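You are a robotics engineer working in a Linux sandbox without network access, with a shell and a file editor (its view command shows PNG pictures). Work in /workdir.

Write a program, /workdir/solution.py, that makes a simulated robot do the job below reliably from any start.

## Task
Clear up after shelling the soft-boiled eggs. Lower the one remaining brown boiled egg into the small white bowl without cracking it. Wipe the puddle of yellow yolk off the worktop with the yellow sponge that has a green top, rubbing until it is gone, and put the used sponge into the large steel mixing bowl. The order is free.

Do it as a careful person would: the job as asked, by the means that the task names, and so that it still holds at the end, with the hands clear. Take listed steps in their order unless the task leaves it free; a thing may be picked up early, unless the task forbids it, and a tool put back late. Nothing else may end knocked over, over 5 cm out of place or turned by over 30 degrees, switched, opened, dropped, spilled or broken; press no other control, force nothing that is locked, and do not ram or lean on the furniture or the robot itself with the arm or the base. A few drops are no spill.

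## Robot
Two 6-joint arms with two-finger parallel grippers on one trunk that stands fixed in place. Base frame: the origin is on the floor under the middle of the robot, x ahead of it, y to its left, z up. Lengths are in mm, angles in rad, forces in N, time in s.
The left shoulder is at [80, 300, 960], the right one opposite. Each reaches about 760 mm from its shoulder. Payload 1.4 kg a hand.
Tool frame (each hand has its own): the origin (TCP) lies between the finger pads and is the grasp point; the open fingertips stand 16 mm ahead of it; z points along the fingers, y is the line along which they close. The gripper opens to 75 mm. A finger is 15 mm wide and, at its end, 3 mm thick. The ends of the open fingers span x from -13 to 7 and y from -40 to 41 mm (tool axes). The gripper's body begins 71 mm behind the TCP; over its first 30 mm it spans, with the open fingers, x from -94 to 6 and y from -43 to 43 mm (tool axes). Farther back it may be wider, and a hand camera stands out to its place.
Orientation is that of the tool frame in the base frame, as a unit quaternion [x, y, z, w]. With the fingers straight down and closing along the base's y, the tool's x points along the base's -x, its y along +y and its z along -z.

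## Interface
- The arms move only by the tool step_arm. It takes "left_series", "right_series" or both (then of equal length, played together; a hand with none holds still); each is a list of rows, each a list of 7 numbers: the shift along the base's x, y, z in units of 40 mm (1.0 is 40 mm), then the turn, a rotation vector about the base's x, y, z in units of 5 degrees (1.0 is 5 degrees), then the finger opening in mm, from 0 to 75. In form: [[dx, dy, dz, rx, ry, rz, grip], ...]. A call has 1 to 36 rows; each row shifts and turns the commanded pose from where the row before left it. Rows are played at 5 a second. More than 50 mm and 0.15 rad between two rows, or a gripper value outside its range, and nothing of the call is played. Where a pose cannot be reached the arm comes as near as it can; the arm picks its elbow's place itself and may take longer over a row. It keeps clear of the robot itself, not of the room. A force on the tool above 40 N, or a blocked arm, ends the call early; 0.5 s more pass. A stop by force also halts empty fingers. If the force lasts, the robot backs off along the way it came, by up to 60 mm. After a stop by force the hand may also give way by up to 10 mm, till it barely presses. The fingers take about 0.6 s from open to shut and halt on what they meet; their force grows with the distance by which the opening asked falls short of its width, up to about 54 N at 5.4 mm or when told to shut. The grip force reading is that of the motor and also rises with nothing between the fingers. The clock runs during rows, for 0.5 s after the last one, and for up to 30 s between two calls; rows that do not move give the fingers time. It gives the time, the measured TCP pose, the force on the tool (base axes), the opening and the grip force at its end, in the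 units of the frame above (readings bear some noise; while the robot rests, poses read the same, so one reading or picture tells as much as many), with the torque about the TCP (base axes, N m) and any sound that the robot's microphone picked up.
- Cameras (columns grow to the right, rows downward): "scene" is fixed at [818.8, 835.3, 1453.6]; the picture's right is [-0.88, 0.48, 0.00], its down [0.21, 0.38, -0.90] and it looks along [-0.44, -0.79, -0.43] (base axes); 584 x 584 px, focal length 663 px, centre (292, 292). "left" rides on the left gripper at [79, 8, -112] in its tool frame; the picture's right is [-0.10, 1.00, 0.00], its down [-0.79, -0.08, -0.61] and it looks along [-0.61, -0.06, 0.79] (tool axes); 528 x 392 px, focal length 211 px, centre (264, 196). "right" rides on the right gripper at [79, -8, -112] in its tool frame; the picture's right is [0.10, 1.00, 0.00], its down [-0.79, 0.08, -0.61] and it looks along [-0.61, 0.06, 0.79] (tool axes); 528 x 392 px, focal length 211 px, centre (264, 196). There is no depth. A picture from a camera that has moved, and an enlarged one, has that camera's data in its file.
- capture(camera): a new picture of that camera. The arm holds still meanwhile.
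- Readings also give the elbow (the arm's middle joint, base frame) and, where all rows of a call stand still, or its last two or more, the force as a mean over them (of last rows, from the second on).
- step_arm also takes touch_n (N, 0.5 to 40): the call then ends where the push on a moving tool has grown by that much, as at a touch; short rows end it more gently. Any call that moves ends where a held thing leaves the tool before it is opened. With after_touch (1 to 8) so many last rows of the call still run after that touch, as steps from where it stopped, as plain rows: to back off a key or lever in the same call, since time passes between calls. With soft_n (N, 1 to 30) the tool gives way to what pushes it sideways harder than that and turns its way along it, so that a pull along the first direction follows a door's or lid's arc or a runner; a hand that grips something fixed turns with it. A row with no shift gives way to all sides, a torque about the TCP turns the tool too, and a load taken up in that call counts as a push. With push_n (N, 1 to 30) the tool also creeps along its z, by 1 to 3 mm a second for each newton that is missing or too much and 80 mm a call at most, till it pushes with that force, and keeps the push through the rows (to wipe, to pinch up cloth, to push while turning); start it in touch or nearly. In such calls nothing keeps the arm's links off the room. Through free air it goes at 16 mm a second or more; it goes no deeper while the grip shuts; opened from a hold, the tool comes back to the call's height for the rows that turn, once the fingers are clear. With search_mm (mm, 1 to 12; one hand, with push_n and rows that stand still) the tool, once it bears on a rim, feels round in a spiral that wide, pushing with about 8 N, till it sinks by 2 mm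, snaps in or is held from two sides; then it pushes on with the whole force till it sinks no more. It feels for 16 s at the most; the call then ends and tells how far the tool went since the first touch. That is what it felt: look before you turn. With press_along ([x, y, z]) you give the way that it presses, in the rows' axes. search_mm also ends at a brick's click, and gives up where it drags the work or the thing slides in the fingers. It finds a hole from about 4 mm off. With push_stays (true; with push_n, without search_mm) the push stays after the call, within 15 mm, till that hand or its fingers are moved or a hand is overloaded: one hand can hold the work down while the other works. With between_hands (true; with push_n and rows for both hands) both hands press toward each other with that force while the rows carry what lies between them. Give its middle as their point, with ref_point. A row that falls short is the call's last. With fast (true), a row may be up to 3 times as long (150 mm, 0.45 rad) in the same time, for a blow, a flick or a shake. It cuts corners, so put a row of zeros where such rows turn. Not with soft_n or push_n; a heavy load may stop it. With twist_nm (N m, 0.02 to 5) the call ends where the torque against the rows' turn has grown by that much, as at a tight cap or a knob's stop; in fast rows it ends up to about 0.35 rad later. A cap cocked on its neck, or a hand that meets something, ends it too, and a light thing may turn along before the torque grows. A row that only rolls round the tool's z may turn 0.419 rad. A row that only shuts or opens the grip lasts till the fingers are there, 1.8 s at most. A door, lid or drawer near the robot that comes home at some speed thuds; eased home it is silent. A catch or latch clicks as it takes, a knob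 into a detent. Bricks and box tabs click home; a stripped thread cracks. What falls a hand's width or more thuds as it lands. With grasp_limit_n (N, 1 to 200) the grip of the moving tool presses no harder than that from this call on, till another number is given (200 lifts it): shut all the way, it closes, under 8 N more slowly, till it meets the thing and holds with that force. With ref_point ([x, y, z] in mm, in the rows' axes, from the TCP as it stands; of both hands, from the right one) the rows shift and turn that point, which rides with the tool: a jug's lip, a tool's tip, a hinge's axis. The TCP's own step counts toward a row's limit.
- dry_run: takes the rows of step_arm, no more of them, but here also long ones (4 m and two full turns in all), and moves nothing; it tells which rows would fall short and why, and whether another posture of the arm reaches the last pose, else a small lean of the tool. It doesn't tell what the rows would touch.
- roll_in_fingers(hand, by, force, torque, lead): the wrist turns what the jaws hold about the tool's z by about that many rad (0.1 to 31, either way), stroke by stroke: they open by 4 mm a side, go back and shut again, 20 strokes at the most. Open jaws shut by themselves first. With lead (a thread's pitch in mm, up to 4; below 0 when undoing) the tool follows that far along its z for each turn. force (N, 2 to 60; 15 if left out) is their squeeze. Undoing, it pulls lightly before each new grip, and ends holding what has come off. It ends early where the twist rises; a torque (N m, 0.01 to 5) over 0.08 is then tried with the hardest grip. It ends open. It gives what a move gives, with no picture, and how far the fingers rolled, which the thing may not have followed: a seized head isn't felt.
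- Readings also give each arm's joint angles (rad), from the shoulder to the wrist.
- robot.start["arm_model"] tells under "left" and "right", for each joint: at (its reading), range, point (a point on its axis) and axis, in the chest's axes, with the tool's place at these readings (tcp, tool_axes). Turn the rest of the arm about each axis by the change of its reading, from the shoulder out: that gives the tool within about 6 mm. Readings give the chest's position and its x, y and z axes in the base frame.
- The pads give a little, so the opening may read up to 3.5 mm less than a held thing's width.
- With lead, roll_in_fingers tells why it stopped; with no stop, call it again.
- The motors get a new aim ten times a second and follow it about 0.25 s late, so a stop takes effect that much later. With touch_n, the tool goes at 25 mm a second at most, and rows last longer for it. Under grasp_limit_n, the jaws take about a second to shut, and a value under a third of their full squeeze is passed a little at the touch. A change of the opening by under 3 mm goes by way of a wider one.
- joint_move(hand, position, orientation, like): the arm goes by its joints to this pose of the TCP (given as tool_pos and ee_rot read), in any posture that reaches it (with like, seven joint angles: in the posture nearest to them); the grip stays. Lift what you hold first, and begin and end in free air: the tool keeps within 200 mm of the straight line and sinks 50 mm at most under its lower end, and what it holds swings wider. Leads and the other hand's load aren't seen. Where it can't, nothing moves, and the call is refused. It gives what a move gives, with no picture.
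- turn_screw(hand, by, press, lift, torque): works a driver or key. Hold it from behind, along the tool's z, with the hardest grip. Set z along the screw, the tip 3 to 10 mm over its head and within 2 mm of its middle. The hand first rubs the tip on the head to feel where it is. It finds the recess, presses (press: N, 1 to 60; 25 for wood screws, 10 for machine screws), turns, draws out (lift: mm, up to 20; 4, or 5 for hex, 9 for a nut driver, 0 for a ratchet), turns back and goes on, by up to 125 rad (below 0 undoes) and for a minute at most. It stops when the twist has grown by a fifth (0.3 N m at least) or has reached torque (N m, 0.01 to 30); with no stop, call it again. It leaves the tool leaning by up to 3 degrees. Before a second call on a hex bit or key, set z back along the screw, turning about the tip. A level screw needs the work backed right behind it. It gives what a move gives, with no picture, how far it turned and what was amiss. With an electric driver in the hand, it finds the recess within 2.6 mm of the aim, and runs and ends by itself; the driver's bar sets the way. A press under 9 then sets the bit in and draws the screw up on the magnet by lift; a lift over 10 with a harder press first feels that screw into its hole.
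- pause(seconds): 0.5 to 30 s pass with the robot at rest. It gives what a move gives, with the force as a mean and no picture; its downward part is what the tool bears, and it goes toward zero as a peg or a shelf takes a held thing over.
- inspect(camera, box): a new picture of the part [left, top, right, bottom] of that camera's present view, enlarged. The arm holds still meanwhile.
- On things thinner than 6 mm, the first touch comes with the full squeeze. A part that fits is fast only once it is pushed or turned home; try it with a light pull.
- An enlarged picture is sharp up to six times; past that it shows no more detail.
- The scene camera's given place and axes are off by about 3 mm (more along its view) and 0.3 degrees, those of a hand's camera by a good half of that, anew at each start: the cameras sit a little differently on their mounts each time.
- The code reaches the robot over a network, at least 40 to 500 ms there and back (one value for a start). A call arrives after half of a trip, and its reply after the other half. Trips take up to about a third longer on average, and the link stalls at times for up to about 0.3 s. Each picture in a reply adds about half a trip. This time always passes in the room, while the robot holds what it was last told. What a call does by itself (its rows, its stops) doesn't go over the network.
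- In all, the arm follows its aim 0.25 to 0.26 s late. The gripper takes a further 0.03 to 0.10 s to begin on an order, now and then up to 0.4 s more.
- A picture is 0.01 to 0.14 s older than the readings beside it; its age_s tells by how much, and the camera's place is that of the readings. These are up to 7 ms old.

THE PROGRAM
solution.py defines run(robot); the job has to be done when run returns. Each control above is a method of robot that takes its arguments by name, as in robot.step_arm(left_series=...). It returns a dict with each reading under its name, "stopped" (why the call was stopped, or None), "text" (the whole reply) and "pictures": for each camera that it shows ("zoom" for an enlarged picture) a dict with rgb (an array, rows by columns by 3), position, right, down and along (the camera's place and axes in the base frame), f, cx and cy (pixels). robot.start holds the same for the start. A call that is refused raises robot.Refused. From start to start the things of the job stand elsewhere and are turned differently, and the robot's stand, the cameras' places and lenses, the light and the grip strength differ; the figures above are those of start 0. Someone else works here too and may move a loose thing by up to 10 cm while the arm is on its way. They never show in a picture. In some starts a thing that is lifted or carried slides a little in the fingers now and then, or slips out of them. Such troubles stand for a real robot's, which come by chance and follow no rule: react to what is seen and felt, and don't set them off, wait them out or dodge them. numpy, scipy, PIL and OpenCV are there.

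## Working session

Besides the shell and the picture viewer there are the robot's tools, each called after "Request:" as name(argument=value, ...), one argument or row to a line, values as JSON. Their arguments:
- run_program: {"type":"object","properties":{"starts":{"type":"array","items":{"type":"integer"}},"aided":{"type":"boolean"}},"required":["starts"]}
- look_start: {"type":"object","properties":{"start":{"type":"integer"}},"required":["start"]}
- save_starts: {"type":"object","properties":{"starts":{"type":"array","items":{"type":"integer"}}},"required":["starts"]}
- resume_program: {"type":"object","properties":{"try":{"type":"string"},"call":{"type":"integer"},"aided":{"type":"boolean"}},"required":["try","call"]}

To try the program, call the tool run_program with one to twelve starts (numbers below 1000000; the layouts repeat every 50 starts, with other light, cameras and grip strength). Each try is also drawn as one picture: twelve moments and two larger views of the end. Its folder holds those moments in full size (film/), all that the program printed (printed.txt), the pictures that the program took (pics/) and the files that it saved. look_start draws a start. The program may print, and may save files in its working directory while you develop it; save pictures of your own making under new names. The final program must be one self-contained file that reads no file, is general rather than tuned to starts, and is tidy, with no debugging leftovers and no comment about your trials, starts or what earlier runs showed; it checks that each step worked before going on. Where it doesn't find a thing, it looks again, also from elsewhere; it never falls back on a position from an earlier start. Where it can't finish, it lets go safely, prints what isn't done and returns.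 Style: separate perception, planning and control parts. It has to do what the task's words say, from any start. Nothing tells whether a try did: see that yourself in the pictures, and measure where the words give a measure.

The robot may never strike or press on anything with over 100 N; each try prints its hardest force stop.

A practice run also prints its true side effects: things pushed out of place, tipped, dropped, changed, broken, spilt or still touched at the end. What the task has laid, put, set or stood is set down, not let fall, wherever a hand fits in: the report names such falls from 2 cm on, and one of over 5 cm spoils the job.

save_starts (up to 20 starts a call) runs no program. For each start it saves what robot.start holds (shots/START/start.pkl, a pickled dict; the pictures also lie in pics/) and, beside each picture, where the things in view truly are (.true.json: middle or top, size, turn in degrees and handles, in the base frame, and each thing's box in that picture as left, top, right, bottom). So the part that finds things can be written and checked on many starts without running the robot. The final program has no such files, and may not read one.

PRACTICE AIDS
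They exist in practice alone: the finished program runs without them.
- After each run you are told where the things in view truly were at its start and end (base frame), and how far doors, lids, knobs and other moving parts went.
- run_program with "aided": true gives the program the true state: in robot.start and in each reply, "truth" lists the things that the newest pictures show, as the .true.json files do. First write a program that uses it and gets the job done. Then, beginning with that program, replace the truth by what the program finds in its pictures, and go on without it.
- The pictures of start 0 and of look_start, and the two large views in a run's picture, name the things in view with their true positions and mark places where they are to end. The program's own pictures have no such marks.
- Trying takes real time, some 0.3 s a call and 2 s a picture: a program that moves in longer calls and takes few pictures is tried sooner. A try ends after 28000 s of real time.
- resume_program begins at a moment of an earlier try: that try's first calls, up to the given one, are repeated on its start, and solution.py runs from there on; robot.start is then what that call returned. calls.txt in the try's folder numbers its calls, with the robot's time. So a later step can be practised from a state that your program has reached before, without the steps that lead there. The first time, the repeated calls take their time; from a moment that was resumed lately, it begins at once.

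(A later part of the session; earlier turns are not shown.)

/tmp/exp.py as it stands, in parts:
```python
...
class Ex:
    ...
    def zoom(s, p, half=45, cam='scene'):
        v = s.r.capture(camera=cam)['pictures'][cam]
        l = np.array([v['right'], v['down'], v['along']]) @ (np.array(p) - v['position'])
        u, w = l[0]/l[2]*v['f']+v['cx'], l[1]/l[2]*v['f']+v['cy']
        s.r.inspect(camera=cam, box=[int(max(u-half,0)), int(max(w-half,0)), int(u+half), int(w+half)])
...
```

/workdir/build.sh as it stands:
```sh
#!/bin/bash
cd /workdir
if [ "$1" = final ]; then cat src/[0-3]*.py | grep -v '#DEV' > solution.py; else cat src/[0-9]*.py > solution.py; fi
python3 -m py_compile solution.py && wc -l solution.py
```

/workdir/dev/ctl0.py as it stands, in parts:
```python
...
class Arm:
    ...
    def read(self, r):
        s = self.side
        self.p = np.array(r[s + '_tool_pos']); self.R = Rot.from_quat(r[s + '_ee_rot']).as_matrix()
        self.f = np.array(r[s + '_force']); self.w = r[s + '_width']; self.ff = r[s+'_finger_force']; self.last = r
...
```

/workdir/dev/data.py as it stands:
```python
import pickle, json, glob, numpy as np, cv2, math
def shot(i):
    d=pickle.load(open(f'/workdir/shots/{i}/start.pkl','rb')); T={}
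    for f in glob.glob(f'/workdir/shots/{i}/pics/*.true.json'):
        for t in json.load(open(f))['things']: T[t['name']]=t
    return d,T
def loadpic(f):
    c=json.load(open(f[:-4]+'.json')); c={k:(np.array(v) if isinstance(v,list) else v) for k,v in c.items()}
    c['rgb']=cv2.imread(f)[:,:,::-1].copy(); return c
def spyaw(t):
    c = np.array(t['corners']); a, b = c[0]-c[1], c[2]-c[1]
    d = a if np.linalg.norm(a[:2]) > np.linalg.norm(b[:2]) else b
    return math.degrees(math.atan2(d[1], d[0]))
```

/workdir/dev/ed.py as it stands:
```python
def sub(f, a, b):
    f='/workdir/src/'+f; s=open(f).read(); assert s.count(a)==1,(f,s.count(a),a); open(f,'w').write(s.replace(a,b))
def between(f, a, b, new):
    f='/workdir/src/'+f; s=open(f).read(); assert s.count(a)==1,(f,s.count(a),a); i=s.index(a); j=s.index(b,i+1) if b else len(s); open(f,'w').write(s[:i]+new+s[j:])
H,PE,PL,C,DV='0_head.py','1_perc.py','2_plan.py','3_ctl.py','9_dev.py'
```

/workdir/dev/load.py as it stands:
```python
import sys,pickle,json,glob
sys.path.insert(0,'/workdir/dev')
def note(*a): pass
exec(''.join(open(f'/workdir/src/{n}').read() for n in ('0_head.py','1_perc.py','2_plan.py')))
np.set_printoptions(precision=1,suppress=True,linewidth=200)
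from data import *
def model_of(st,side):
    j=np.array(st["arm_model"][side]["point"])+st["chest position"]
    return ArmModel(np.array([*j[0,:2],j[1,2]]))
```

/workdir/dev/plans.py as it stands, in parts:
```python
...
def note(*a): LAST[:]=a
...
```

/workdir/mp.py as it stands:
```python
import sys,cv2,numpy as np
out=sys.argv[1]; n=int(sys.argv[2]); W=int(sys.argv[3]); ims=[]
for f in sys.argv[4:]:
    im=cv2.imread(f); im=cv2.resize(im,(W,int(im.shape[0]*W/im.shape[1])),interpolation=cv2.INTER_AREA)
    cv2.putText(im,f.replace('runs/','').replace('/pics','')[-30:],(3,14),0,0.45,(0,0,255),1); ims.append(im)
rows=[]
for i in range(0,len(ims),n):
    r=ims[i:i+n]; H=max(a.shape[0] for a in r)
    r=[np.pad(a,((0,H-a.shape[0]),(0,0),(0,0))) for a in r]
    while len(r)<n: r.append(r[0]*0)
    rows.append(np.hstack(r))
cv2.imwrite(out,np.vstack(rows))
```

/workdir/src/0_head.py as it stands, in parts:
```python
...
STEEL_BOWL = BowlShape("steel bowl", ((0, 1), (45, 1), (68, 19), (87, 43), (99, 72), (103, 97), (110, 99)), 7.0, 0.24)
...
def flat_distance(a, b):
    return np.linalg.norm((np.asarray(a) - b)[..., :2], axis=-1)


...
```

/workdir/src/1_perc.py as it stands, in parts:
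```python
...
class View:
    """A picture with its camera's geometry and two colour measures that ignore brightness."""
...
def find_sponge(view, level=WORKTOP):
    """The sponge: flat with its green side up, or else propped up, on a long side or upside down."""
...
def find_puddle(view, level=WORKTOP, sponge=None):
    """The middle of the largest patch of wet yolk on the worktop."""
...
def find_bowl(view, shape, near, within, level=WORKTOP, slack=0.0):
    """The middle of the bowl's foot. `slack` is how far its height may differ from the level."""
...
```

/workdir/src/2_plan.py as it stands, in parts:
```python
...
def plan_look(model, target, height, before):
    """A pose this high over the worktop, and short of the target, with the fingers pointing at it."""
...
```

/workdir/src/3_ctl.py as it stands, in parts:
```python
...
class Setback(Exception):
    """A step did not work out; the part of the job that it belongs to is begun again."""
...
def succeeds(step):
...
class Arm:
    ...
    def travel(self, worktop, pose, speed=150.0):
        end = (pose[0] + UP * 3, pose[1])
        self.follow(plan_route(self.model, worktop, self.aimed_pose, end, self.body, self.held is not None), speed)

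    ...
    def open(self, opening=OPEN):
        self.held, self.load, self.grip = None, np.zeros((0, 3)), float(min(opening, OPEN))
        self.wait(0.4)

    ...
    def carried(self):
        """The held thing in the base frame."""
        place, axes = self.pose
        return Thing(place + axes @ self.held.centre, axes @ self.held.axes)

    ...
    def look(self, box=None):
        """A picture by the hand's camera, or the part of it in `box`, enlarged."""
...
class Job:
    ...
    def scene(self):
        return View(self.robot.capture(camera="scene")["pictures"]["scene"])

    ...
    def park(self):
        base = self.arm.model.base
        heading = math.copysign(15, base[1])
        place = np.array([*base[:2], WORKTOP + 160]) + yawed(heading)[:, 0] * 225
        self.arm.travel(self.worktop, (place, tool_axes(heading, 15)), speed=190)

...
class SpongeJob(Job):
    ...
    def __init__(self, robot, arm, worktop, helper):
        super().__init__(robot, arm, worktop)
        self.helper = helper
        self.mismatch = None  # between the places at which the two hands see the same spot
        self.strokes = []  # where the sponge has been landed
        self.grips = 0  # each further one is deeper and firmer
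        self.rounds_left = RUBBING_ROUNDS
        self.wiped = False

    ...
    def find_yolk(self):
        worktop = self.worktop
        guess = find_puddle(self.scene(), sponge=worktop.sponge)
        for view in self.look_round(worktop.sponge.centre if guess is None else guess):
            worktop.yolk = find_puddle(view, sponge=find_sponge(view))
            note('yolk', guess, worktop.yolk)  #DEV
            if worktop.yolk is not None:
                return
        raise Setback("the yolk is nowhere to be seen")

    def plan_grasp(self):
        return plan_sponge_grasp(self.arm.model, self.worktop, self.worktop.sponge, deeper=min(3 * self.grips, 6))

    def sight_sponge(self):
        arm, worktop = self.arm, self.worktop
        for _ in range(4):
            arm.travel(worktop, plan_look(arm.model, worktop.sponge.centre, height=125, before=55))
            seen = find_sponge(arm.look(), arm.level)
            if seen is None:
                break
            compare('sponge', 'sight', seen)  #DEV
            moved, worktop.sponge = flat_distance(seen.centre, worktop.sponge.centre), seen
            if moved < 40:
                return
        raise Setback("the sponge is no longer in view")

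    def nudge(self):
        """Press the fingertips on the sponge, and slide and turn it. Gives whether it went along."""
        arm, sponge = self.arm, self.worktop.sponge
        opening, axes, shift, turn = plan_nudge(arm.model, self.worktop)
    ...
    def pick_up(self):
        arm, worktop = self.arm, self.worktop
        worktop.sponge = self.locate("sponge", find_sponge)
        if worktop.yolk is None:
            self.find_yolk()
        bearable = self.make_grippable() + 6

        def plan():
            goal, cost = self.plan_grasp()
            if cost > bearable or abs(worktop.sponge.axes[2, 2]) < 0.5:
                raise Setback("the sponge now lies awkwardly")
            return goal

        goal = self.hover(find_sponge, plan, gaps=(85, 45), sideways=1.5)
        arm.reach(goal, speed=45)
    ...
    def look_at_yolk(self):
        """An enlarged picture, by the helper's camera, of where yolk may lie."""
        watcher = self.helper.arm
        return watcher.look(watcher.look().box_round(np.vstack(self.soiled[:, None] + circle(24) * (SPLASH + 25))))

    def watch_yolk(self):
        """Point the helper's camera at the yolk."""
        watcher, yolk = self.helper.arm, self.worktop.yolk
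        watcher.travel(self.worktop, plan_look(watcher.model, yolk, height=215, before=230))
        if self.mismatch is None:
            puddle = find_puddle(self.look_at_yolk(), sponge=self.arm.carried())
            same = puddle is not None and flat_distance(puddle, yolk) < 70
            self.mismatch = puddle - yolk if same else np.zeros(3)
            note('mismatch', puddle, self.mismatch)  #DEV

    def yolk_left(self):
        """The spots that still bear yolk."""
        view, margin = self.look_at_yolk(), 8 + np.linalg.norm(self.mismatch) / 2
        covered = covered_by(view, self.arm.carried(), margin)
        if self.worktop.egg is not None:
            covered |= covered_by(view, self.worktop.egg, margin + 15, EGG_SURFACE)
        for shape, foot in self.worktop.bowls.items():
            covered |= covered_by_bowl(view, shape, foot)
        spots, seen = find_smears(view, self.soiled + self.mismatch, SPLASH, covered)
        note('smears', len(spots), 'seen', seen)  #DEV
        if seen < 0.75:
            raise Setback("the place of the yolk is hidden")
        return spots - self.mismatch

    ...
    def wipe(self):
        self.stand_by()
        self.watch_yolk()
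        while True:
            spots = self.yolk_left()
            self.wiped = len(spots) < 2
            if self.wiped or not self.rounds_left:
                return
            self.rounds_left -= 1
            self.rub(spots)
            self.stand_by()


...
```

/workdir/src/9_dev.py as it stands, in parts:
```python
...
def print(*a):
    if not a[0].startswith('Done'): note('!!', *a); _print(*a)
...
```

View /workdir/m.png

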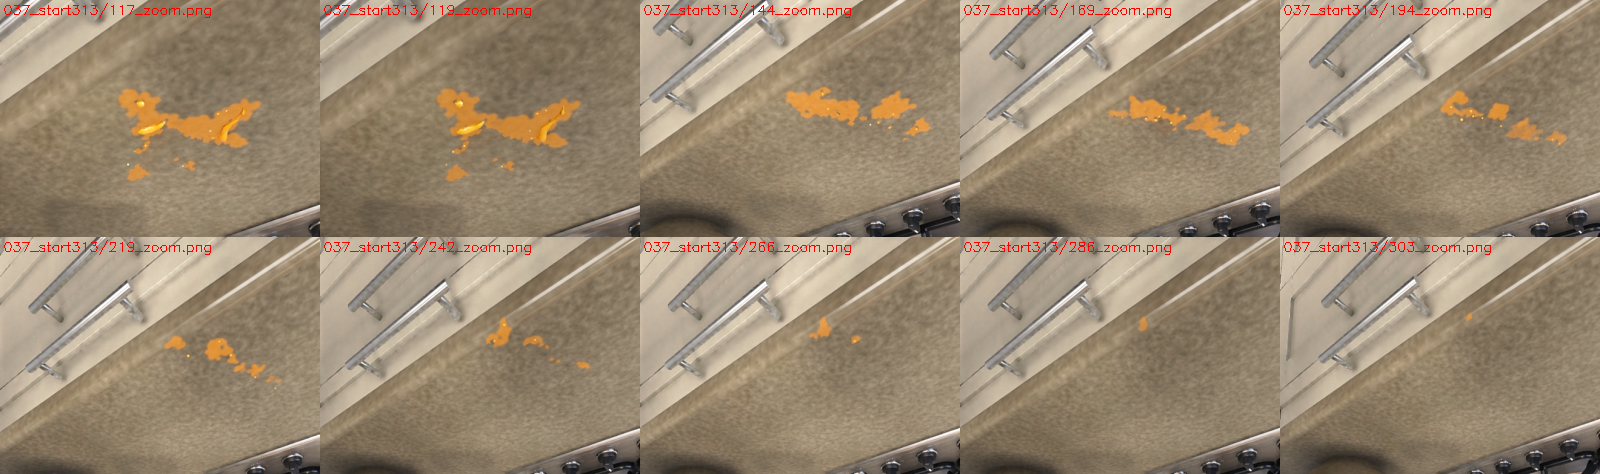

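View /workdir/m2.png

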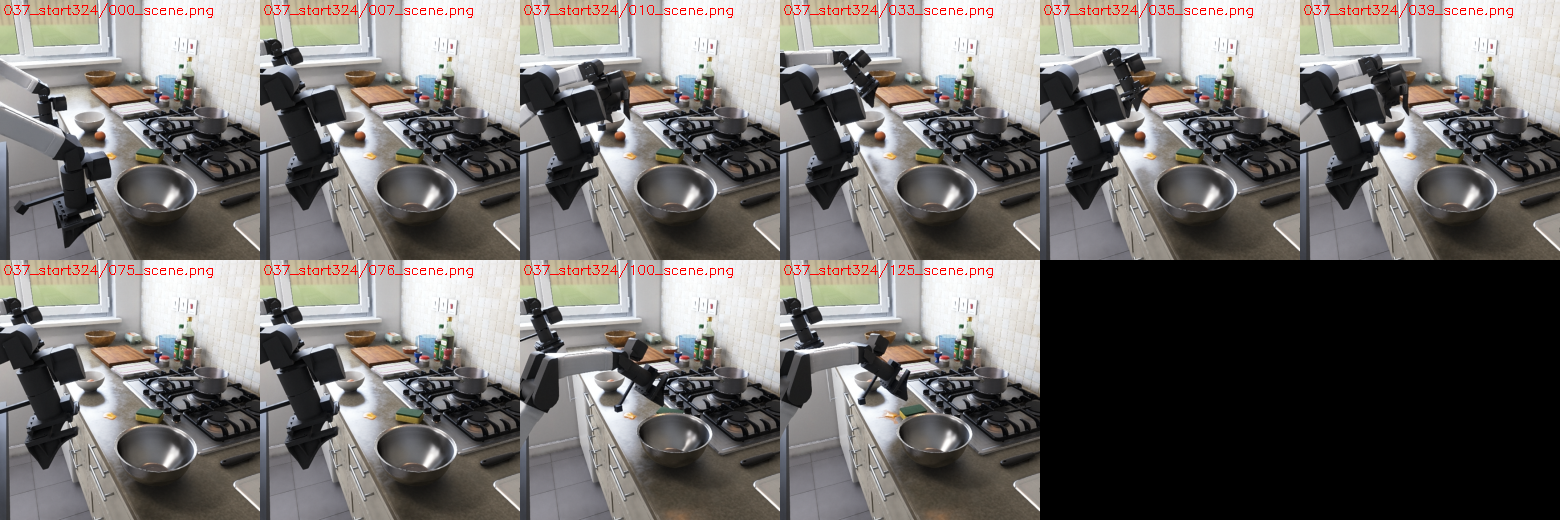

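```bash
cd /workdir && cp solution.py final_v1.py && ./build.sh && cat lands.py && python3 mp.py m.png 4 400 runs/037_start313/pics/{048,091,100}_right.png runs/037_start313/pics/143_left.png
```

```text
1786 solution.py
import sys,re,glob,numpy as np
num=lambda s:np.array([float(x) for x in re.findall(r'-?\d+\.?\d*',s)])
for r in sys.argv[1:]:
  for d in sorted(glob.glob(f'runs/{r}_*'),key=lambda d:int(d.split('start')[1])):
    L=open(d+'/log.txt').read().split('\n')
    y=[l for l in L if l.startswith('yolk [')]; m=[l for l in L if l.startswith('mismatch')]
    i=[k for k,l in enumerate(L) if 'reach<rub' in l]
    if not(y and m and i): continue
    sc=num(y[0])[:2]; l=L[i[0]+1]; t=num(l.split('|')[1])[:2]; h=np.radians(float(re.search(r' h(-?\d+)',l)[1]))
    e=t-sc; last=[l for l in L if 'rub<wipe' in l][-1]
    print(d[5:],'along %.0f side %.0f'%(e@[np.cos(h),np.sin(h)],e@[-np.sin(h),np.cos(h)]),'mis',num(m[0])[-3:-1],'last lag',re.search(r'lag (\[.*?\])',last)[1],[int(l.split()[1]) for l in L if l.startswith('smears')])
```

View /workdir/m.png

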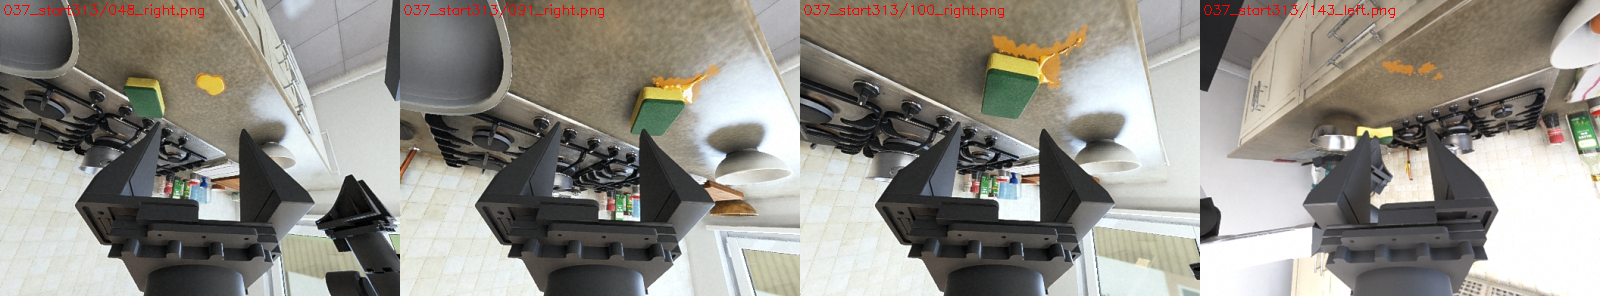

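Request:
run_program(
  starts=[313],
  aided=true,
)

```text
start 313: the program ran to its end; ended at 413 s after 169 calls; force stops 0; side effects: none; picture: runs/038_start313/film.png
truly, at the start (base frame, mm): boiled egg middle [460.0, 237.0, 920.0], turned -70.0 degrees; cereal bowl middle [469.0, 421.0, 934.0], turned -165.0 degrees; sponge middle [581.0, 11.0, 916.0]; steel mixing bowl middle [486.0, -224.0, 950.0], turned -8.0 degrees; back left burner knob middle [669.0, 197.0, 916.0], turned to 0.0 degrees (shut 0.0, open 150.0); front left burner knob middle [669.0, 131.0, 916.0], turned to 0.0 degrees (shut 0.0, open 150.0); middle burner knob middle [669.0, 65.0, 916.0], turned to 0.0 degrees (shut 0.0, open 150.0)
truly, at the end (base frame, mm): boiled egg middle [482.0, 425.0, 928.0], turned -1.0 degrees; cereal bowl middle [469.0, 421.0, 934.0], turned -165.0 degrees; sponge middle [483.0, -226.0, 924.0]; steel mixing bowl middle [486.0, -224.0, 950.0], turned -8.0 degrees
truly, parts that move: back left burner knob turns from 0 (shut) to 150 (open) degrees: 0 at the start, 0 to 0 on the way, 0 at the end; front left burner knob turns from 0 (shut) to 150 (open) degrees: 0 at the start, 0 to 0 on the way, 0 at the end; middle burner knob turns from 0 (shut) to 150 (open) degrees: 0 at the start, 0 to 0 on the way, 0 at the end; front right burner knob turns from 0 (shut) to 150 (open) degrees: 0 at the start, 0 to 0 on the way, 0 at the end; back right burner knob turns from 0 (shut) to 150 (open) degrees: 0 at the start, 0 to 0 on the way, 0 at the end; top wide unit pan drawer slides from 0 (shut) to 660 (open) mm: 0 at the start, 0 to 0 on the way, 0 at the end
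RESULT True True True
```

```bash
cd /workdir && grep -E '^(yolk|mismatch|smears)' runs/038_start313/log.txt; cat > /tmp/t.py <<'EOF'
exec(open('/workdir/dev/load.py').read())
def V(f):
    j=json.load(open(f[:-4]+'.json')); j['rgb']=cv2.imread(f)[...,::-1]; return View(j)
for r in ('037','038'):
    f=sorted(glob.glob(f'/workdir/runs/{r}_start313/pics/*zoom.png'))[0]; print(r,'puddle by left (uncalibrated)',find_puddle(V(f)))
j=json.load(open('/workdir/runs/037_start313/pics/000_scene.json'))
for f in sorted(glob.glob('/workdir/runs/037_start313/pics/*scene.png'))[-4:]+sorted(glob.glob('/workdir/runs/037_start313/film/*')):
    j['rgb']=cv2.imread(f)[...,::-1]
    if j['rgb'].shape[0]==584: print(f[-22:],find_bowl(View(j),STEEL_BOWL,np.array([490,-230,900]),50))
EOF
python3 /tmp/t.py; sed -n 52,92p runs/037_start313/calls.txt | tr '\n' ';'
```

```text
yolk [451.6  66.7 900. ] [445.   68.9 900. ]
mismatch [452.5  81.  900. ] [ 7.5 12.2  0. ]
smears 5214 seen 1.00
smears 108 seen 1.00
smears 12 seen 1.00
smears 0 seen 1.00
037 puddle by left (uncalibrated) [433.5 131.3 900. ]
038 puddle by left (uncalibrated) [432.6  88.6 900. ]
313/pics/045_scene.png [ 484. -242.  900.]
313/pics/053_scene.png None
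313/pics/098_scene.png None
313/pics/102_scene.png None
52 89.5 s step_arm;53 89.8 s capture;54 92.4 s step_arm;55 93.9 s step_arm;56 97.3 s step_arm;57 98.6 s step_arm;58 101.0 s step_arm;59 104.0 s step_arm;60 105.3 s step_arm;61 106.5 s step_arm;62 109.4 s step_arm;63 110.8 s step_arm;64 112.2 s step_arm;65 113.6 s step_arm;66 115.1 s step_arm;67 116.5 s step_arm;68 119.2 s step_arm;69 121.6 s step_arm;70 123.2 s step_arm;71 125.4 s step_arm;72 128.4 s step_arm;73 128.7 s capture;74 131.1 s step_arm;75 131.4 s capture;76 132.9 s step_arm;77 134.3 s step_arm;78 135.3 s joint_move;79 135.6 s capture;80 138.0 s step_arm;81 138.3 s capture;82 140.7 s step_arm;83 141.0 s capture;84 141.8 s capture;85 144.2 s step_arm;86 144.5 s capture;87 147.2 s step_arm;88 148.6 s step_arm;89 152.1 s step_arm;90 153.4 s step_arm;91 155.9 s step_arm;92 158.8 s step_arm;
```

View /workdir/runs/037_start313/film.png

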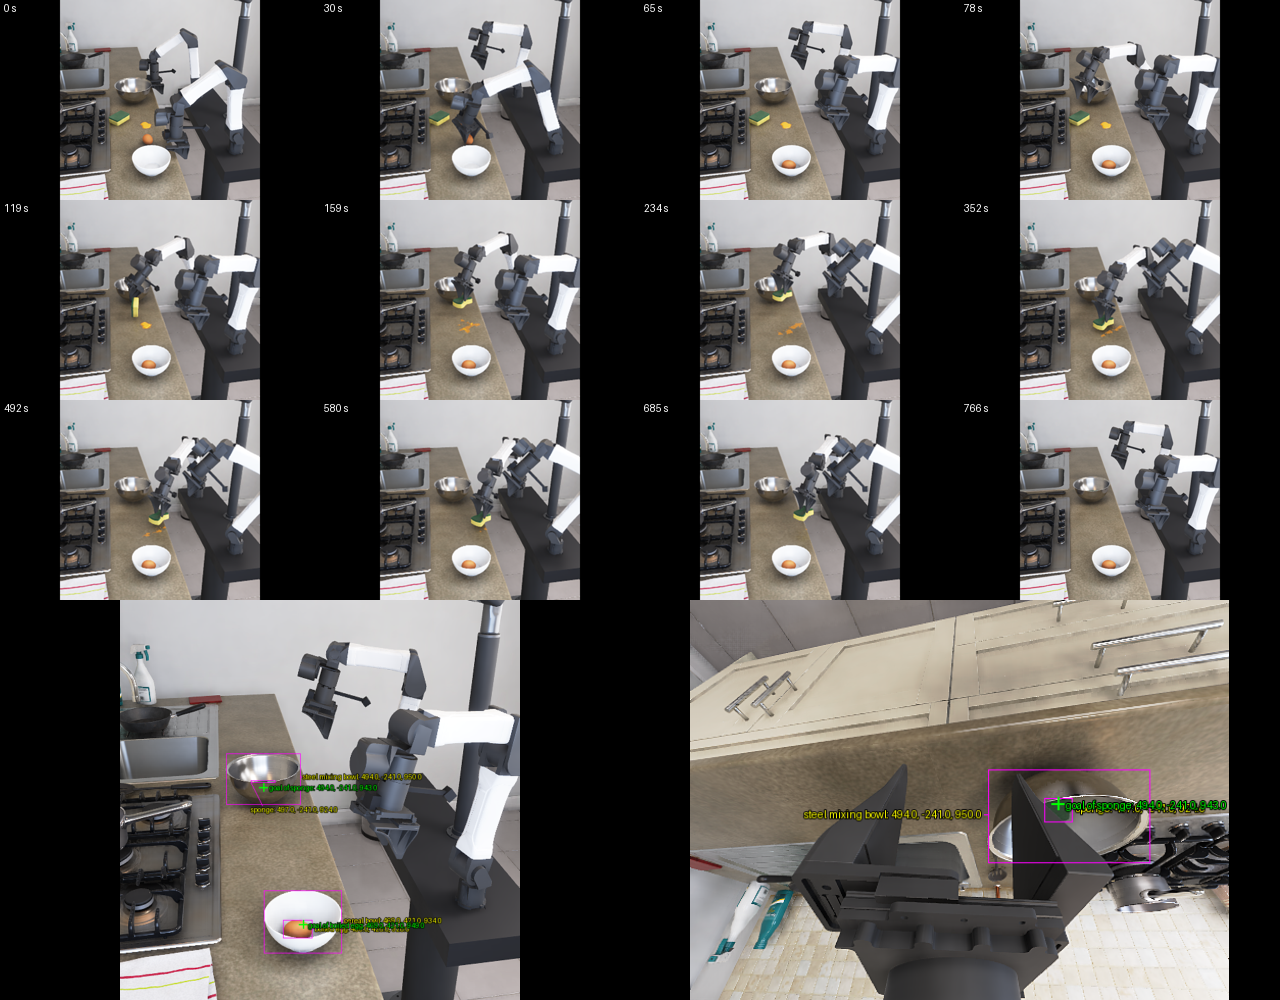

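```bash
cd /workdir && cat > /tmp/e.py <<'EOF'
exec(open('/workdir/dev/ed.py').read())
between(C,'    def watch_yolk(self):','    def yolk_left(self):','')
sub(C,'''        raise Setback("the yolk is nowhere to be seen")
''','''        raise Setback("the yolk is nowhere to be seen")

    def watch_yolk(self):
        """Point the helper's camera at the yolk."""
        watcher = self.helper.arm
        watcher.travel(self.worktop, plan_look(watcher.model, self.worktop.yolk, height=215, before=230))

    def match_hands(self):
        """Let the helper see the puddle too, before the sponge can have changed its shape."""
        yolk = self.worktop.yolk
        self.park()
        try:
            self.watch_yolk()
            view = self.helper.arm.look()
        finally:
            succeeds(self.helper.park)
        puddle = find_puddle(view, sponge=find_sponge(view) or self.worktop.sponge)
        if puddle is not None and flat_distance(puddle, yolk) < 70:
            self.mismatch = puddle - yolk
        note('mismatch', puddle, self.mismatch)  #DEV
''')
sub(C,'''            self.find_yolk()
''','''            self.find_yolk()
            self.match_hands()
''')
sub(C,'self.mismatch = None  #','self.mismatch = np.zeros(3)  #')
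sub(C,'''        self.watch_yolk()
        while True:
''','''        self.watch_yolk()
        note('late match', find_puddle(self.look_at_yolk(), sponge=self.arm.carried()))  #DEV
        while True:
''')
EOF
python3 /tmp/e.py && ./build.sh
```

```text
1797 solution.py
```

Request:
run_program(
  starts=[413,463,424,402,427,431,421,406],
  aided=true,
)

```text
start 413: the program ran to its end; ended at 449 s after 196 calls; force stops 0; side effects: none; picture: runs/039_start413/film.png
truly, at the start (base frame, mm): boiled egg middle [460.0, 237.0, 920.0], turned -70.0 degrees; cereal bowl middle [469.0, 421.0, 934.0], turned -165.0 degrees; sponge middle [581.0, 11.0, 916.0]; steel mixing bowl middle [486.0, -224.0, 950.0], turned -8.0 degrees; back left burner knob middle [669.0, 197.0, 916.0], turned to 0.0 degrees (shut 0.0, open 150.0); front left burner knob middle [669.0, 131.0, 916.0], turned to 0.0 degrees (shut 0.0, open 150.0); middle burner knob middle [669.0, 65.0, 916.0], turned to 0.0 degrees (shut 0.0, open 150.0)
truly, at the end (base frame, mm): boiled egg middle [484.0, 427.0, 928.0], turned 9.0 degrees; cereal bowl middle [469.0, 421.0, 934.0], turned -165.0 degrees; sponge middle [481.0, -312.0, 924.0]; steel mixing bowl middle [483.0, -311.0, 950.0], turned -8.0 degrees
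truly, parts that move: back left burner knob turns from 0 (shut) to 150 (open) degrees: 0 at the start, 0 to 0 on the way, 0 at the end; front left burner knob turns from 0 (shut) to 150 (open) degrees: 0 at the start, 0 to 0 on the way, 0 at the end; middle burner knob turns from 0 (shut) to 150 (open) degrees: 0 at the start, 0 to 0 on the way, 0 at the end; front right burner knob turns from 0 (shut) to 150 (open) degrees: 0 at the start, 0 to 0 on the way, 0 at the end; back right burner knob turns from 0 (shut) to 150 (open) degrees: 0 at the start, 0 to 0 on the way, 0 at the end; top narrow unit drawer slides from 0 (shut) to 660 (open) mm: 0 at the start, 0 to 0 on the way, 0 at the end; top wide unit pan drawer slides from 0 (shut) to 660 (open) mm: 0 at the start, 0 to 0 on the way, 0 at the end
RESULT True True True

start 463: the program ran to its end; ended at 430 s after 183 calls; force stops 0; side effects: none; picture: runs/039_start463/film.png
truly, at the start (base frame, mm): boiled egg middle [460.0, 237.0, 920.0], turned -70.0 degrees; cereal bowl middle [469.0, 421.0, 934.0], turned -165.0 degrees; sponge middle [581.0, 11.0, 916.0]; steel mixing bowl middle [486.0, -224.0, 950.0], turned -8.0 degrees; back left burner knob middle [669.0, 197.0, 916.0], turned to 0.0 degrees (shut 0.0, open 150.0); front left burner knob middle [669.0, 131.0, 916.0], turned to 0.0 degrees (shut 0.0, open 150.0); middle burner knob middle [669.0, 65.0, 916.0], turned to 0.0 degrees (shut 0.0, open 150.0)
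truly, at the end (base frame, mm): boiled egg middle [483.0, 426.0, 928.0], turned 4.0 degrees; cereal bowl middle [469.0, 421.0, 934.0], turned -165.0 degrees; sponge middle [508.0, -313.0, 924.0]; steel mixing bowl middle [512.0, -312.0, 950.0], turned -7.0 degrees
truly, parts that move: back left burner knob turns from 0 (shut) to 150 (open) degrees: 0 at the start, 0 to 0 on the way, 0 at the end; front left burner knob turns from 0 (shut) to 150 (open) degrees: 0 at the start, 0 to 0 on the way, 0 at the end; middle burner knob turns from 0 (shut) to 150 (open) degrees: 0 at the start, 0 to 0 on the way, 0 at the end; front right burner knob turns from 0 (shut) to 150 (open) degrees: 0 at the start, 0 to 0 on the way, 0 at the end; back right burner knob turns from 0 (shut) to 150 (open) degrees: 0 at the start, 0 to 0 on the way, 0 at the end; top wide unit pan drawer slides from 0 (shut) to 660 (open) mm: 0 at the start, 0 to 0 on the way, 0 at the end
RESULT True True True

start 424: the program ran to its end; ended at 461 s after 201 calls; force stops 0; side effects: none; picture: runs/039_start424/film.png
truly, at the start (base frame, mm): boiled egg middle [560.0, 187.0, 920.0], turned -70.0 degrees; cereal bowl middle [551.0, 319.0, 934.0], turned 96.0 degrees; sponge middle [684.0, -62.0, 921.0]; steel mixing bowl middle [556.0, -344.0, 950.0], turned 23.0 degrees
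truly, at the end (base frame, mm): boiled egg middle [534.0, 326.0, 928.0], turned -46.0 degrees; cereal bowl middle [551.0, 319.0, 934.0], turned 96.0 degrees; sponge middle [599.0, -412.0, 924.0]; steel mixing bowl middle [602.0, -410.0, 950.0], turned 23.0 degrees
truly, parts that move: back left burner knob turns from 0 (shut) to 150 (open) degrees: 0 at the start, 0 to 0 on the way, 0 at the end; front left burner knob turns from 0 (shut) to 150 (open) degrees: 0 at the start, 0 to 0 on the way, 0 at the end; middle burner knob turns from 0 (shut) to 150 (open) degrees: 0 at the start, 0 to 0 on the way, 0 at the end; front right burner knob turns from 0 (shut) to 150 (open) degrees: 0 at the start, 0 to 0 on the way, 0 at the end; back right burner knob turns from 0 (shut) to 150 (open) degrees: 0 at the start, 0 to 0 on the way, 0 at the end; top wide unit pan drawer slides from 0 (shut) to 660 (open) mm: 0 at the start, 0 to 0 on the way, 0 at the end; second narrow unit drawer slides from 0 (shut) to 660 (open) mm: 0 at the start, 0 to 0 on the way, 0 at the end
RESULT True True True

start 402: the program ran to its end; ended at 418 s after 176 calls; force stops 0; side effects: none; picture: runs/039_start402/film.png
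truly, at the start (base frame, mm): boiled egg middle [660.0, 187.0, 920.0], turned -70.0 degrees; cereal bowl middle [685.0, 425.0, 934.0], turned 9.0 degrees; sponge middle [764.0, -26.0, 916.0]; steel mixing bowl middle [668.0, -393.0, 950.0], turned 104.0 degrees
truly, at the end (base frame, mm): boiled egg middle [687.0, 432.0, 928.0], turned -5.0 degrees; cereal bowl middle [672.0, 425.0, 934.0], turned 5.0 degrees; sponge middle [686.0, -399.0, 929.0]; steel mixing bowl middle [671.0, -394.0, 950.0], turned 105.0 degrees
truly, parts that move: back left burner knob turns from 0 (shut) to 150 (open) degrees: 0 at the start, 0 to 0 on the way, 0 at the end; front left burner knob turns from 0 (shut) to 150 (open) degrees: 0 at the start, 0 to 0 on the way, 0 at the end; middle burner knob turns from 0 (shut) to 150 (open) degrees: 0 at the start, 0 to 0 on the way, 0 at the end; front right burner knob turns from 0 (shut) to 150 (open) degrees: 0 at the start, 0 to 0 on the way, 0 at the end; back right burner knob turns from 0 (shut) to 150 (open) degrees: 0 at the start, 0 to 0 on the way, 0 at the end; top wide unit pan drawer slides from 0 (shut) to 660 (open) mm: 0 at the start, 0 to 0 on the way, 0 at the end; second narrow unit drawer slides from 0 (shut) to 660 (open) mm: 0 at the start, 0 to 0 on the way, 0 at the end
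RESULT True True True

start 427: the program ran to its end; ended at 1215 s after 542 calls; force stops 0; side effects: none; picture: runs/039_start427/film.png
truly, at the start (base frame, mm): boiled egg middle [410.0, 137.0, 920.0], turned -70.0 degrees; cereal bowl middle [382.0, 296.0, 934.0], turned 108.0 degrees; sponge middle [363.0, -145.0, 916.0]; steel mixing bowl middle [485.0, -379.0, 950.0], turned 89.0 degrees; back left burner knob middle [619.0, 97.0, 916.0], turned to 0.0 degrees (shut 0.0, open 150.0); front left burner knob middle [619.0, 31.0, 916.0], turned to 0.0 degrees (shut 0.0, open 150.0); top narrow unit drawer middle [640.0, 425.0, 778.0], slid to 0.0 (shut 0.0, open 660.0); striped tea towel middle [716.0, 430.0, 911.0], its own corners [[588.0, 514.0, 903.0], [583.0, 498.0, 908.0], [586.0, 495.0, 915.0], [601.0, 512.0, 917.0]], 27% lying open
truly, at the end (base frame, mm): boiled egg middle [410.0, 137.0, 920.0], turned -70.0 degrees; cereal bowl middle [444.0, 255.0, 934.0], turned 108.0 degrees; sponge middle [365.0, -145.0, 916.0]; steel mixing bowl middle [485.0, -379.0, 950.0], turned 89.0 degrees; back right burner knob middle [619.0, -167.0, 916.0], turned to 0.0 degrees (shut 0.0, open 150.0); front right burner knob middle [619.0, -101.0, 916.0], turned to 0.0 degrees (shut 0.0, open 150.0)
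truly, parts that move: back left burner knob turns from 0 (shut) to 150 (open) degrees: 0 at the start, 0 to 0 on the way, 0 at the end; front left burner knob turns from 0 (shut) to 150 (open) degrees: 0 at the start, 0 to 0 on the way, 0 at the end; top narrow unit drawer slides from 0 (shut) to 660 (open) mm: 0 at the start, 0 to 0 on the way, 0 at the end; back right burner knob turns from 0 (shut) to 150 (open) degrees: 0 at the start, 0 to 0 on the way, 0 at the end; front right burner knob turns from 0 (shut) to 150 (open) degrees: 0 at the start, 0 to 0 on the way, 0 at the end; middle burner knob turns from 0 (shut) to 150 (open) degrees: 0 at the start, 0 to 0 on the way, 0 at the end; top wide unit pan drawer slides from 0 (shut) to 660 (open) mm: 0 at the start, 0 to 0 on the way, 0 at the end
Setback: the egg does not keep still
Setback: the egg does not keep still
Setback: the egg does not keep still
Setback: the egg does not keep still
Setback: the egg does not keep still
Setback: the egg does not keep still
Setback: the egg does not keep still
Setback: the egg does not keep still
Setback: the place of the yolk is hidden
Setback: the place of the yolk is hidden
Setback: the place of the yolk is hidden
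Setback: the place of the yolk is hidden
Setback: the place of the yolk is hidden
Setback: the place of the yolk is hidden
Setback: the place of the yolk is hidden
Setback: the place of the yolk is hidden
NOT done: lowering the egg into the white bowl
NOT done: wiping up the yolk
NOT done: putting the sponge into the steel bowl
RESULT False False False

start 431: the program ran to its end; ended at 348 s after 126 calls; force stops 0; side effects: none; picture: runs/039_start431/film.png
truly, at the start (base frame, mm): boiled egg middle [560.0, 87.0, 920.0], turned -70.0 degrees; cereal bowl middle [564.0, 289.0, 934.0], turned 131.0 degrees; sponge middle [639.0, -176.0, 916.0]; steel mixing bowl middle [562.0, -465.0, 950.0], turned -152.0 degrees; back right burner knob middle [769.0, -217.0, 916.0], turned to 0.0 degrees (shut 0.0, open 150.0); front right burner knob middle [769.0, -151.0, 916.0], turned to 0.0 degrees (shut 0.0, open 150.0); top wide unit pan drawer middle [786.0, -185.0, 775.0], slid to 0.0 (shut 0.0, open 660.0); middle burner knob middle [769.0, -85.0, 916.0], turned to 0.0 degrees (shut 0.0, open 150.0)
truly, at the end (base frame, mm): boiled egg middle [571.0, 291.0, 928.0], turned -16.0 degrees; cereal bowl middle [564.0, 289.0, 934.0], turned 131.0 degrees; sponge middle [558.0, -464.0, 924.0]; steel mixing bowl middle [562.0, -465.0, 950.0], turned -152.0 degrees
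truly, parts that move: back right burner knob turns from 0 (shut) to 150 (open) degrees: 0 at the start, 0 to 0 on the way, 0 at the end; front right burner knob turns from 0 (shut) to 150 (open) degrees: 0 at the start, 0 to 0 on the way, 0 at the end; top wide unit pan drawer slides from 0 (shut) to 660 (open) mm: 0 at the start, 0 to 0 on the way, 0 at the end; middle burner knob turns from 0 (shut) to 150 (open) degrees: 0 at the start, 0 to 0 on the way, 0 at the end; back left burner knob turns from 0 (shut) to 150 (open) degrees: 0 at the start, 0 to 0 on the way, 0 at the end; front left burner knob turns from 0 (shut) to 150 (open) degrees: 0 at the start, 0 to 0 on the way, 0 at the end; top narrow unit drawer slides from 0 (shut) to 660 (open) mm: 0 at the start, 0 to 0 on the way, 0 at the end; second narrow unit drawer slides from 0 (shut) to 660 (open) mm: 0 at the start, 0 to 0 on the way, 0 at the end
RESULT True True True

start 421: the program ran to its end; ended at 675 s after 220 calls; force stops 0; side effects: none; picture: runs/039_start421/film.png
truly, at the start (base frame, mm): boiled egg middle [410.0, 187.0, 920.0], turned -70.0 degrees; cereal bowl middle [491.0, 384.0, 934.0], turned 176.0 degrees; sponge middle [522.0, -55.0, 916.0]; steel mixing bowl middle [409.0, -369.0, 950.0], turned -125.0 degrees; back left burner knob middle [619.0, 147.0, 916.0], turned to 0.0 degrees (shut 0.0, open 150.0); front left burner knob middle [619.0, 81.0, 916.0], turned to 0.0 degrees (shut 0.0, open 150.0); middle burner knob middle [619.0, 15.0, 916.0], turned to 0.0 degrees (shut 0.0, open 150.0)
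truly, at the end (base frame, mm): boiled egg middle [502.0, 390.0, 928.0], turned 3.0 degrees; cereal bowl middle [491.0, 384.0, 934.0], turned 176.0 degrees; sponge middle [407.0, -372.0, 924.0]; steel mixing bowl middle [409.0, -369.0, 950.0], turned -125.0 degrees; back left burner knob middle [619.0, 147.0, 916.0], turned to 0.0 degrees (shut 0.0, open 150.0); back right burner knob middle [619.0, -117.0, 916.0], turned to 0.0 degrees (shut 0.0, open 150.0)
truly, parts that move: back left burner knob turns from 0 (shut) to 150 (open) degrees: 0 at the start, 0 to 0 on the way, 0 at the end; front left burner knob turns from 0 (shut) to 150 (open) degrees: 0 at the start, 0 to 0 on the way, 0 at the end; middle burner knob turns from 0 (shut) to 150 (open) degrees: 0 at the start, 0 to 0 on the way, 0 at the end; back right burner knob turns from 0 (shut) to 150 (open) degrees: 0 at the start, 0 to 0 on the way, 0 at the end; front right burner knob turns from 0 (shut) to 150 (open) degrees: 0 at the start, 0 to 0 on the way, 0 at the end; top wide unit pan drawer slides from 0 (shut) to 660 (open) mm: 0 at the start, 0 to 0 on the way, 0 at the end; kitchen timer dial turns from 0 (shut) to 355 (open) degrees: 0 at the start, 0 to 0 on the way, 0 at the end
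RESULT True True True

start 406: the program ran to its end; ended at 436 s after 176 calls; force stops 0; side effects: boiled egg broken; picture: runs/039_start406/film.png
truly, at the start (base frame, mm): boiled egg middle [610.0, 137.0, 920.0], turned -70.0 degrees; cereal bowl middle [686.0, 297.0, 934.0], turned 177.0 degrees; sponge middle [726.0, -78.0, 916.0]; steel mixing bowl middle [636.0, -348.0, 950.0], turned -11.0 degrees; back right burner knob middle [819.0, -167.0, 916.0], turned to 0.0 degrees (shut 0.0, open 150.0)
truly, at the end (base frame, mm): cereal bowl middle [683.0, 298.0, 934.0], turned 178.0 degrees; sponge middle [629.0, -348.0, 925.0]; steel mixing bowl middle [636.0, -348.0, 950.0], turned -12.0 degrees
truly, parts that move: back right burner knob turns from 0 (shut) to 150 (open) degrees: 0 at the start, 0 to 0 on the way, 0 at the end; back left burner knob turns from 0 (shut) to 150 (open) degrees: 0 at the start, 0 to 0 on the way, 0 at the end; front left burner knob turns from 0 (shut) to 150 (open) degrees: 0 at the start, 0 to 0 on the way, 0 at the end; middle burner knob turns from 0 (shut) to 150 (open) degrees: 0 at the start, 0 to 0 on the way, 0 at the end; front right burner knob turns from 0 (shut) to 150 (open) degrees: 0 at the start, 0 to 0 on the way, 0 at the end; top wide unit pan drawer slides from 0 (shut) to 660 (open) mm: 0 at the start, 0 to 0 on the way, 0 at the end; second narrow unit drawer slides from 0 (shut) to 660 (open) mm: 0 at the start, 0 to 0 on the way, 0 at the end
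RESULT True True True
```

```bash
cd /workdir; for s in 413 463 424 402 427 431 421 406; do echo $s $(grep -hE '^(mismatch|late match)' runs/039_start$s/log.txt | head -2 | tr -s ' ') $(grep ^smears runs/039_start$s/log.txt | awk '{printf $2"/"$4" "}'); done; sed -n '/^egg held/,/share in white/p' runs/039_start406/log.txt | grep -v -e '  view' -e '^white' | cut -c1-190; grep -B7 '^egg held' runs/039_start406/log.txt | grep ' l ' | cut -c1-150
```

```text
413 mismatch [445.2 88.3 900. ] [-1.1 6.1 0. ] late match [446.1 82.9 900. ] 5538/1.00 551/1.00 49/1.00 54/1.00 0/1.00
463 mismatch [444.9 89.9 900. ] [-6.3 7. 0. ] late match [450. 89.5 900. ] 4768/1.00 996/1.00 30/1.00 0/1.00
424 mismatch [546.8 29.5 900. ] [-2. 0.9 0. ] late match [549.9 28.1 900. ] 5543/1.00 304/1.00 33/1.00 25/1.00 0/1.00
402 mismatch [655.9 25. 900. ] [ -3. -12.5 0. ] late match [659.5 21.7 900. ] 5981/1.00 51/1.00 25/1.00 0/1.00
427 mismatch [403.7 -34.2 900. ] [ 0.8 -30.1 0. ] late match [403.2 -34.5 900. ] 2938/0.80 746/0.80 71/0.76 66/0.75 32/0.75 46/0.75 42/0.75 41/0.75 39/0.74 47/0.74 38/0.75 41/0.74 36/0.74
431 mismatch [551.2 -75.5 900. ] [ 0.9 -2.9 0. ] late match [555.5 -73.9 900. ] 4554/1.00 121/1.00 0/1.00
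421 mismatch [399.7 25.5 900. ] [0.4 8.4 0. ] late match [399.9 28.4 900. ] 2766/1.00 1394/1.00 63/1.00 58/1.00 64/1.00 61/1.00 36/1.00 0/1.00
406 mismatch [590.9 -4.6 900. ] [-16.3 7.3 0. ] late match [592. -4.4 900. ] 4303/1.00 1998/1.00 59/1.00 34/1.00 0/1.00
egg held [-4.1  1.1  5.8]
35 l pick_up<attempt 7 [589.5 151.4 938.7] h-36 t36 lag [ 1  1 16] F3 w47.9 13.6 | [593 143 942] y-111  tool [-8 -5  2] 
bowl look 75.00 102.00 50.00 hidden 0.00 steep 0.47 3.57
39 l travel<sight_bowl 16 [ 609.  290. 1060.] h-1 t48 lag [ 1  2 12] F6 w47.9 13.6 | [ 613  289 1069] y-10  tool [-9 -1 -3] 
  see white bowl hand [688.5 299.5 893.1] err [2.5 2.5]
set down 0.00 52.00 ahead 0.00 middle 922.31 921.49 gap 3.65 cost 0.17
42 l go_over_bowl<put_into_bowl 7 [ 666.4  297.8 1006.3] h-0 t50 lag [6 2 3] F12 w47.9 13.3 | [ 668  297 1015] y-9  tool [-8 -1 -4] 
  see white bowl over [693.  300.  892.1] err [7. 3.]
45 l reach<set_down 6 [681.3 298.8 974.8] h-0 t52 lag [ 3  2 -4] F2 w47.9 13.3 | [684 297 985] y-8  tool [-10  -2  -4] 
47 l reach<set_down 7 [681.8 300.3 934.7] h0 t52 lag [ 2  2 -4] F2 w47.9 13.4 | [685 299 945] y-8  tool [-10  -1  -4] 
48 l reach<set_down 4 [686. 300. 930.] h-0 t53 lag [ -1   1 -11] F3 w47.9 13.6 | [689 299 941] y-7  tool [-11  -1  -4] 
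50 l shift<touch_down 3 [689.9 300.8 927.8] h-0 t55 lag [ -7   0 -18] F4 w46.9 14.5 | [693 300 939] y-10  tool [-11  -1  -4] 
51 l shift<touch_down 1 [690.6 300.5 927.2] h0 t55 lag [ -8   1 -19] F3 w46.9 14.2 | [694 300 939] y-9  tool [-12   0  -4] 
down at [7.8 0.9 4.8]
52 l shift<set_down 3 [690.3 300.5 927.3] h-0 t54 lag [ -6   1 -14] F7 w46.9 14.2 | [693 300 938] y-10  tool [-10   0  -4] 
53 l wait<open<set_down 2 [693.3 300.3 930.1] h-0 t55 lag [ -9   1 -16] F4 w56.8 0.1 | [  6277  -4986 -60009] y-13  tool [46806 -5601 39377] {'heard': 'crash'}
MOVED cereal bowl [685.0, 297.0, 934.0] [683.0, 298.0, 934.0]
56 l set_down<put_into_bowl 12 [ 674.3  299.1 1005.3] h-0 t51 lag [-2  0 12] F2 w56.8 0.0 | [  6277  -4986 -60009] y-13  tool [43847 -5468 42773] 
bowl look 75.00 102.00 50.00 hidden 0.00 steep 0.47 3.54
59 l travel<sight_bowl 8 [ 617.4  299.2 1053.5] h-0 t49 lag [-4  0 12] F3 w56.8 0.1 | [  6277  -4986 -60009] y-13  tool [42472 -5150 44251] 
  see white bowl hand [688.  301.  892.4] err [5. 3.]
share in white bowl 0.17
29 l shift<close 3 [606.2 142.8 915.6] h-36 t38 lag [-1 -2 -2] F7 w74.9 0.0 | [610 137 920] y-70  tool [-8 -2  1] 
32 l wait<close<pick_up 2 [605.7 142.3 915.6] h-36 t38 lag [ 0 -1 -2] F1 w47.9 6.4 | [610 136 920] y-70  tool [-8 -3  1] 
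33 l wait<close<pick_up 2 [605.7 142.3 915.6] h-36 t38 lag [ 0 -1 -2] F2 w47.9 5.5 | [610 136 920] y-70  tool [-8 -3  1] 
```

```bash
cd /workdir && sed -n '1,/does not keep/p' runs/039_start427/log.txt | grep -v -e '  view' -e '^white' -e likeness -e '^steel' | cut -c1-130 | sed -n 7,40p
```

```text
  see white bowl scene [445.1 253.4 900. ] err [ 1.1 -1.6]
12 l travel<look_round 14 [ 429.3  238.8 1093.1] h-9 t26 lag [ 2 -1  0] F10 w75.0 0.0 | [410 137 920] y-70  tool [  79 -103  154] 
  see egg locate [406.5 136.4 929.6] 109 err [-3.5 -0.6  9.6] -1
egg grasp 80.00 29.00 9.54
17 l travel<hover 25 [ 421.2   71.3 1065. ] h55 t31 lag [ 1 -1 -1] F7 w75.0 0.0 | [410 137 920] y-70  tool [ 21  77 138] 
  see egg stage 0 [406.  124.9 929. ] 115 err [ -4.  -12.1   9. ] 5
egg grasp -48.00 14.00 6.17
24 l travel<hover 25 [ 408.6  143.  1063.7] h-75 t15 lag [ 0 -1 -1] F4 w75.0 0.1 | [410 137 920] y-70  tool [ 32  -5 140] 
  see egg stage 0 [406.  137.  928.5] 112 err [-4.  -0.   8.5] 2
egg grasp 80.00 29.00 11.00
30 l travel<hover 25 [ 420.1   76.2 1062.5] h55 t30 lag [-1 -4  0] F7 w75.0 0.1 | [410 137 920] y-70  tool [ 22  72 136] 
  see egg stage 0 [405.6 125.3 929.4] 113 err [ -4.4 -11.7   9.4] 3
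egg grasp -52.00 14.00 6.24
37 l travel<hover 26 [ 414.3  143.9 1062.7] h-79 t16 lag [ 0 -3  1] F7 w75.0 0.1 | [410 137 920] y-70  tool [ 33 -13 138] 
  see egg stage 0 [406.6 137.4 928.4] 112 err [-3.4  0.4  8.4] 2
egg grasp 80.00 29.00 11.12
44 l travel<hover 26 [ 418.8   78.  1061.5] h55 t30 lag [ 0 -4  1] F6 w75.0 0.1 | [410 137 920] y-70  tool [ 24  68 136] 
  see egg stage 0 [405.8 125.3 929.2] 115 err [ -4.2 -11.7   9.2] 5
egg grasp -48.00 14.00 6.40
51 l travel<hover 25 [ 409.3  144.4 1060.3] h-75 t15 lag [-1 -2  2] F1 w75.0 0.1 | [410 137 920] y-70  tool [ 30  -6 137] 
  see egg stage 0 [406.5 137.3 928.7] 111 err [-3.5  0.3  8.7] 1
egg grasp 80.00 29.00 10.87
58 l travel<hover 25 [ 419.6   78.4 1060.5] h55 t30 lag [ 0 -5  2] F6 w75.0 0.1 | [410 137 920] y-70  tool [ 24  68 134] 
  see egg stage 0 [405.9 125.3 929.3] 115 err [ -4.1 -11.7   9.3] 5
egg grasp -48.00 14.00 6.31
64 l travel<hover 25 [ 408.3  144.6 1060.8] h-74 t16 lag [ 1 -2  2] F6 w75.0 0.3 | [410 137 920] y-70  tool [ 30  -6 138] 
  see egg stage 0 [406.4 137.7 928.8] 112 err [-3.6  0.7  8.8] 2
egg grasp 80.00 29.00 11.07
71 l travel<hover 25 [ 420.3   78.7 1060.9] h55 t30 lag [-1 -5  2] F5 w75.0 0.1 | [410 137 920] y-70  tool [ 24  69 134] 
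  see egg stage 0 [405.9 125.4 929.6] 114 err [ -4.1 -11.6   9.6] 4
egg grasp -48.00 14.00 6.26
78 l travel<hover 25 [ 408.1  144.4 1060.6] h-75 t16 lag [ 1 -2  3] F7 w75.0 0.1 | [410 137 920] y-70  tool [ 31  -5 137] 
  see egg stage 0 [406.5 137.7 928.5] 112 err [-3.5  0.7  8.5] 2
egg grasp 80.00 29.00 11.11
```

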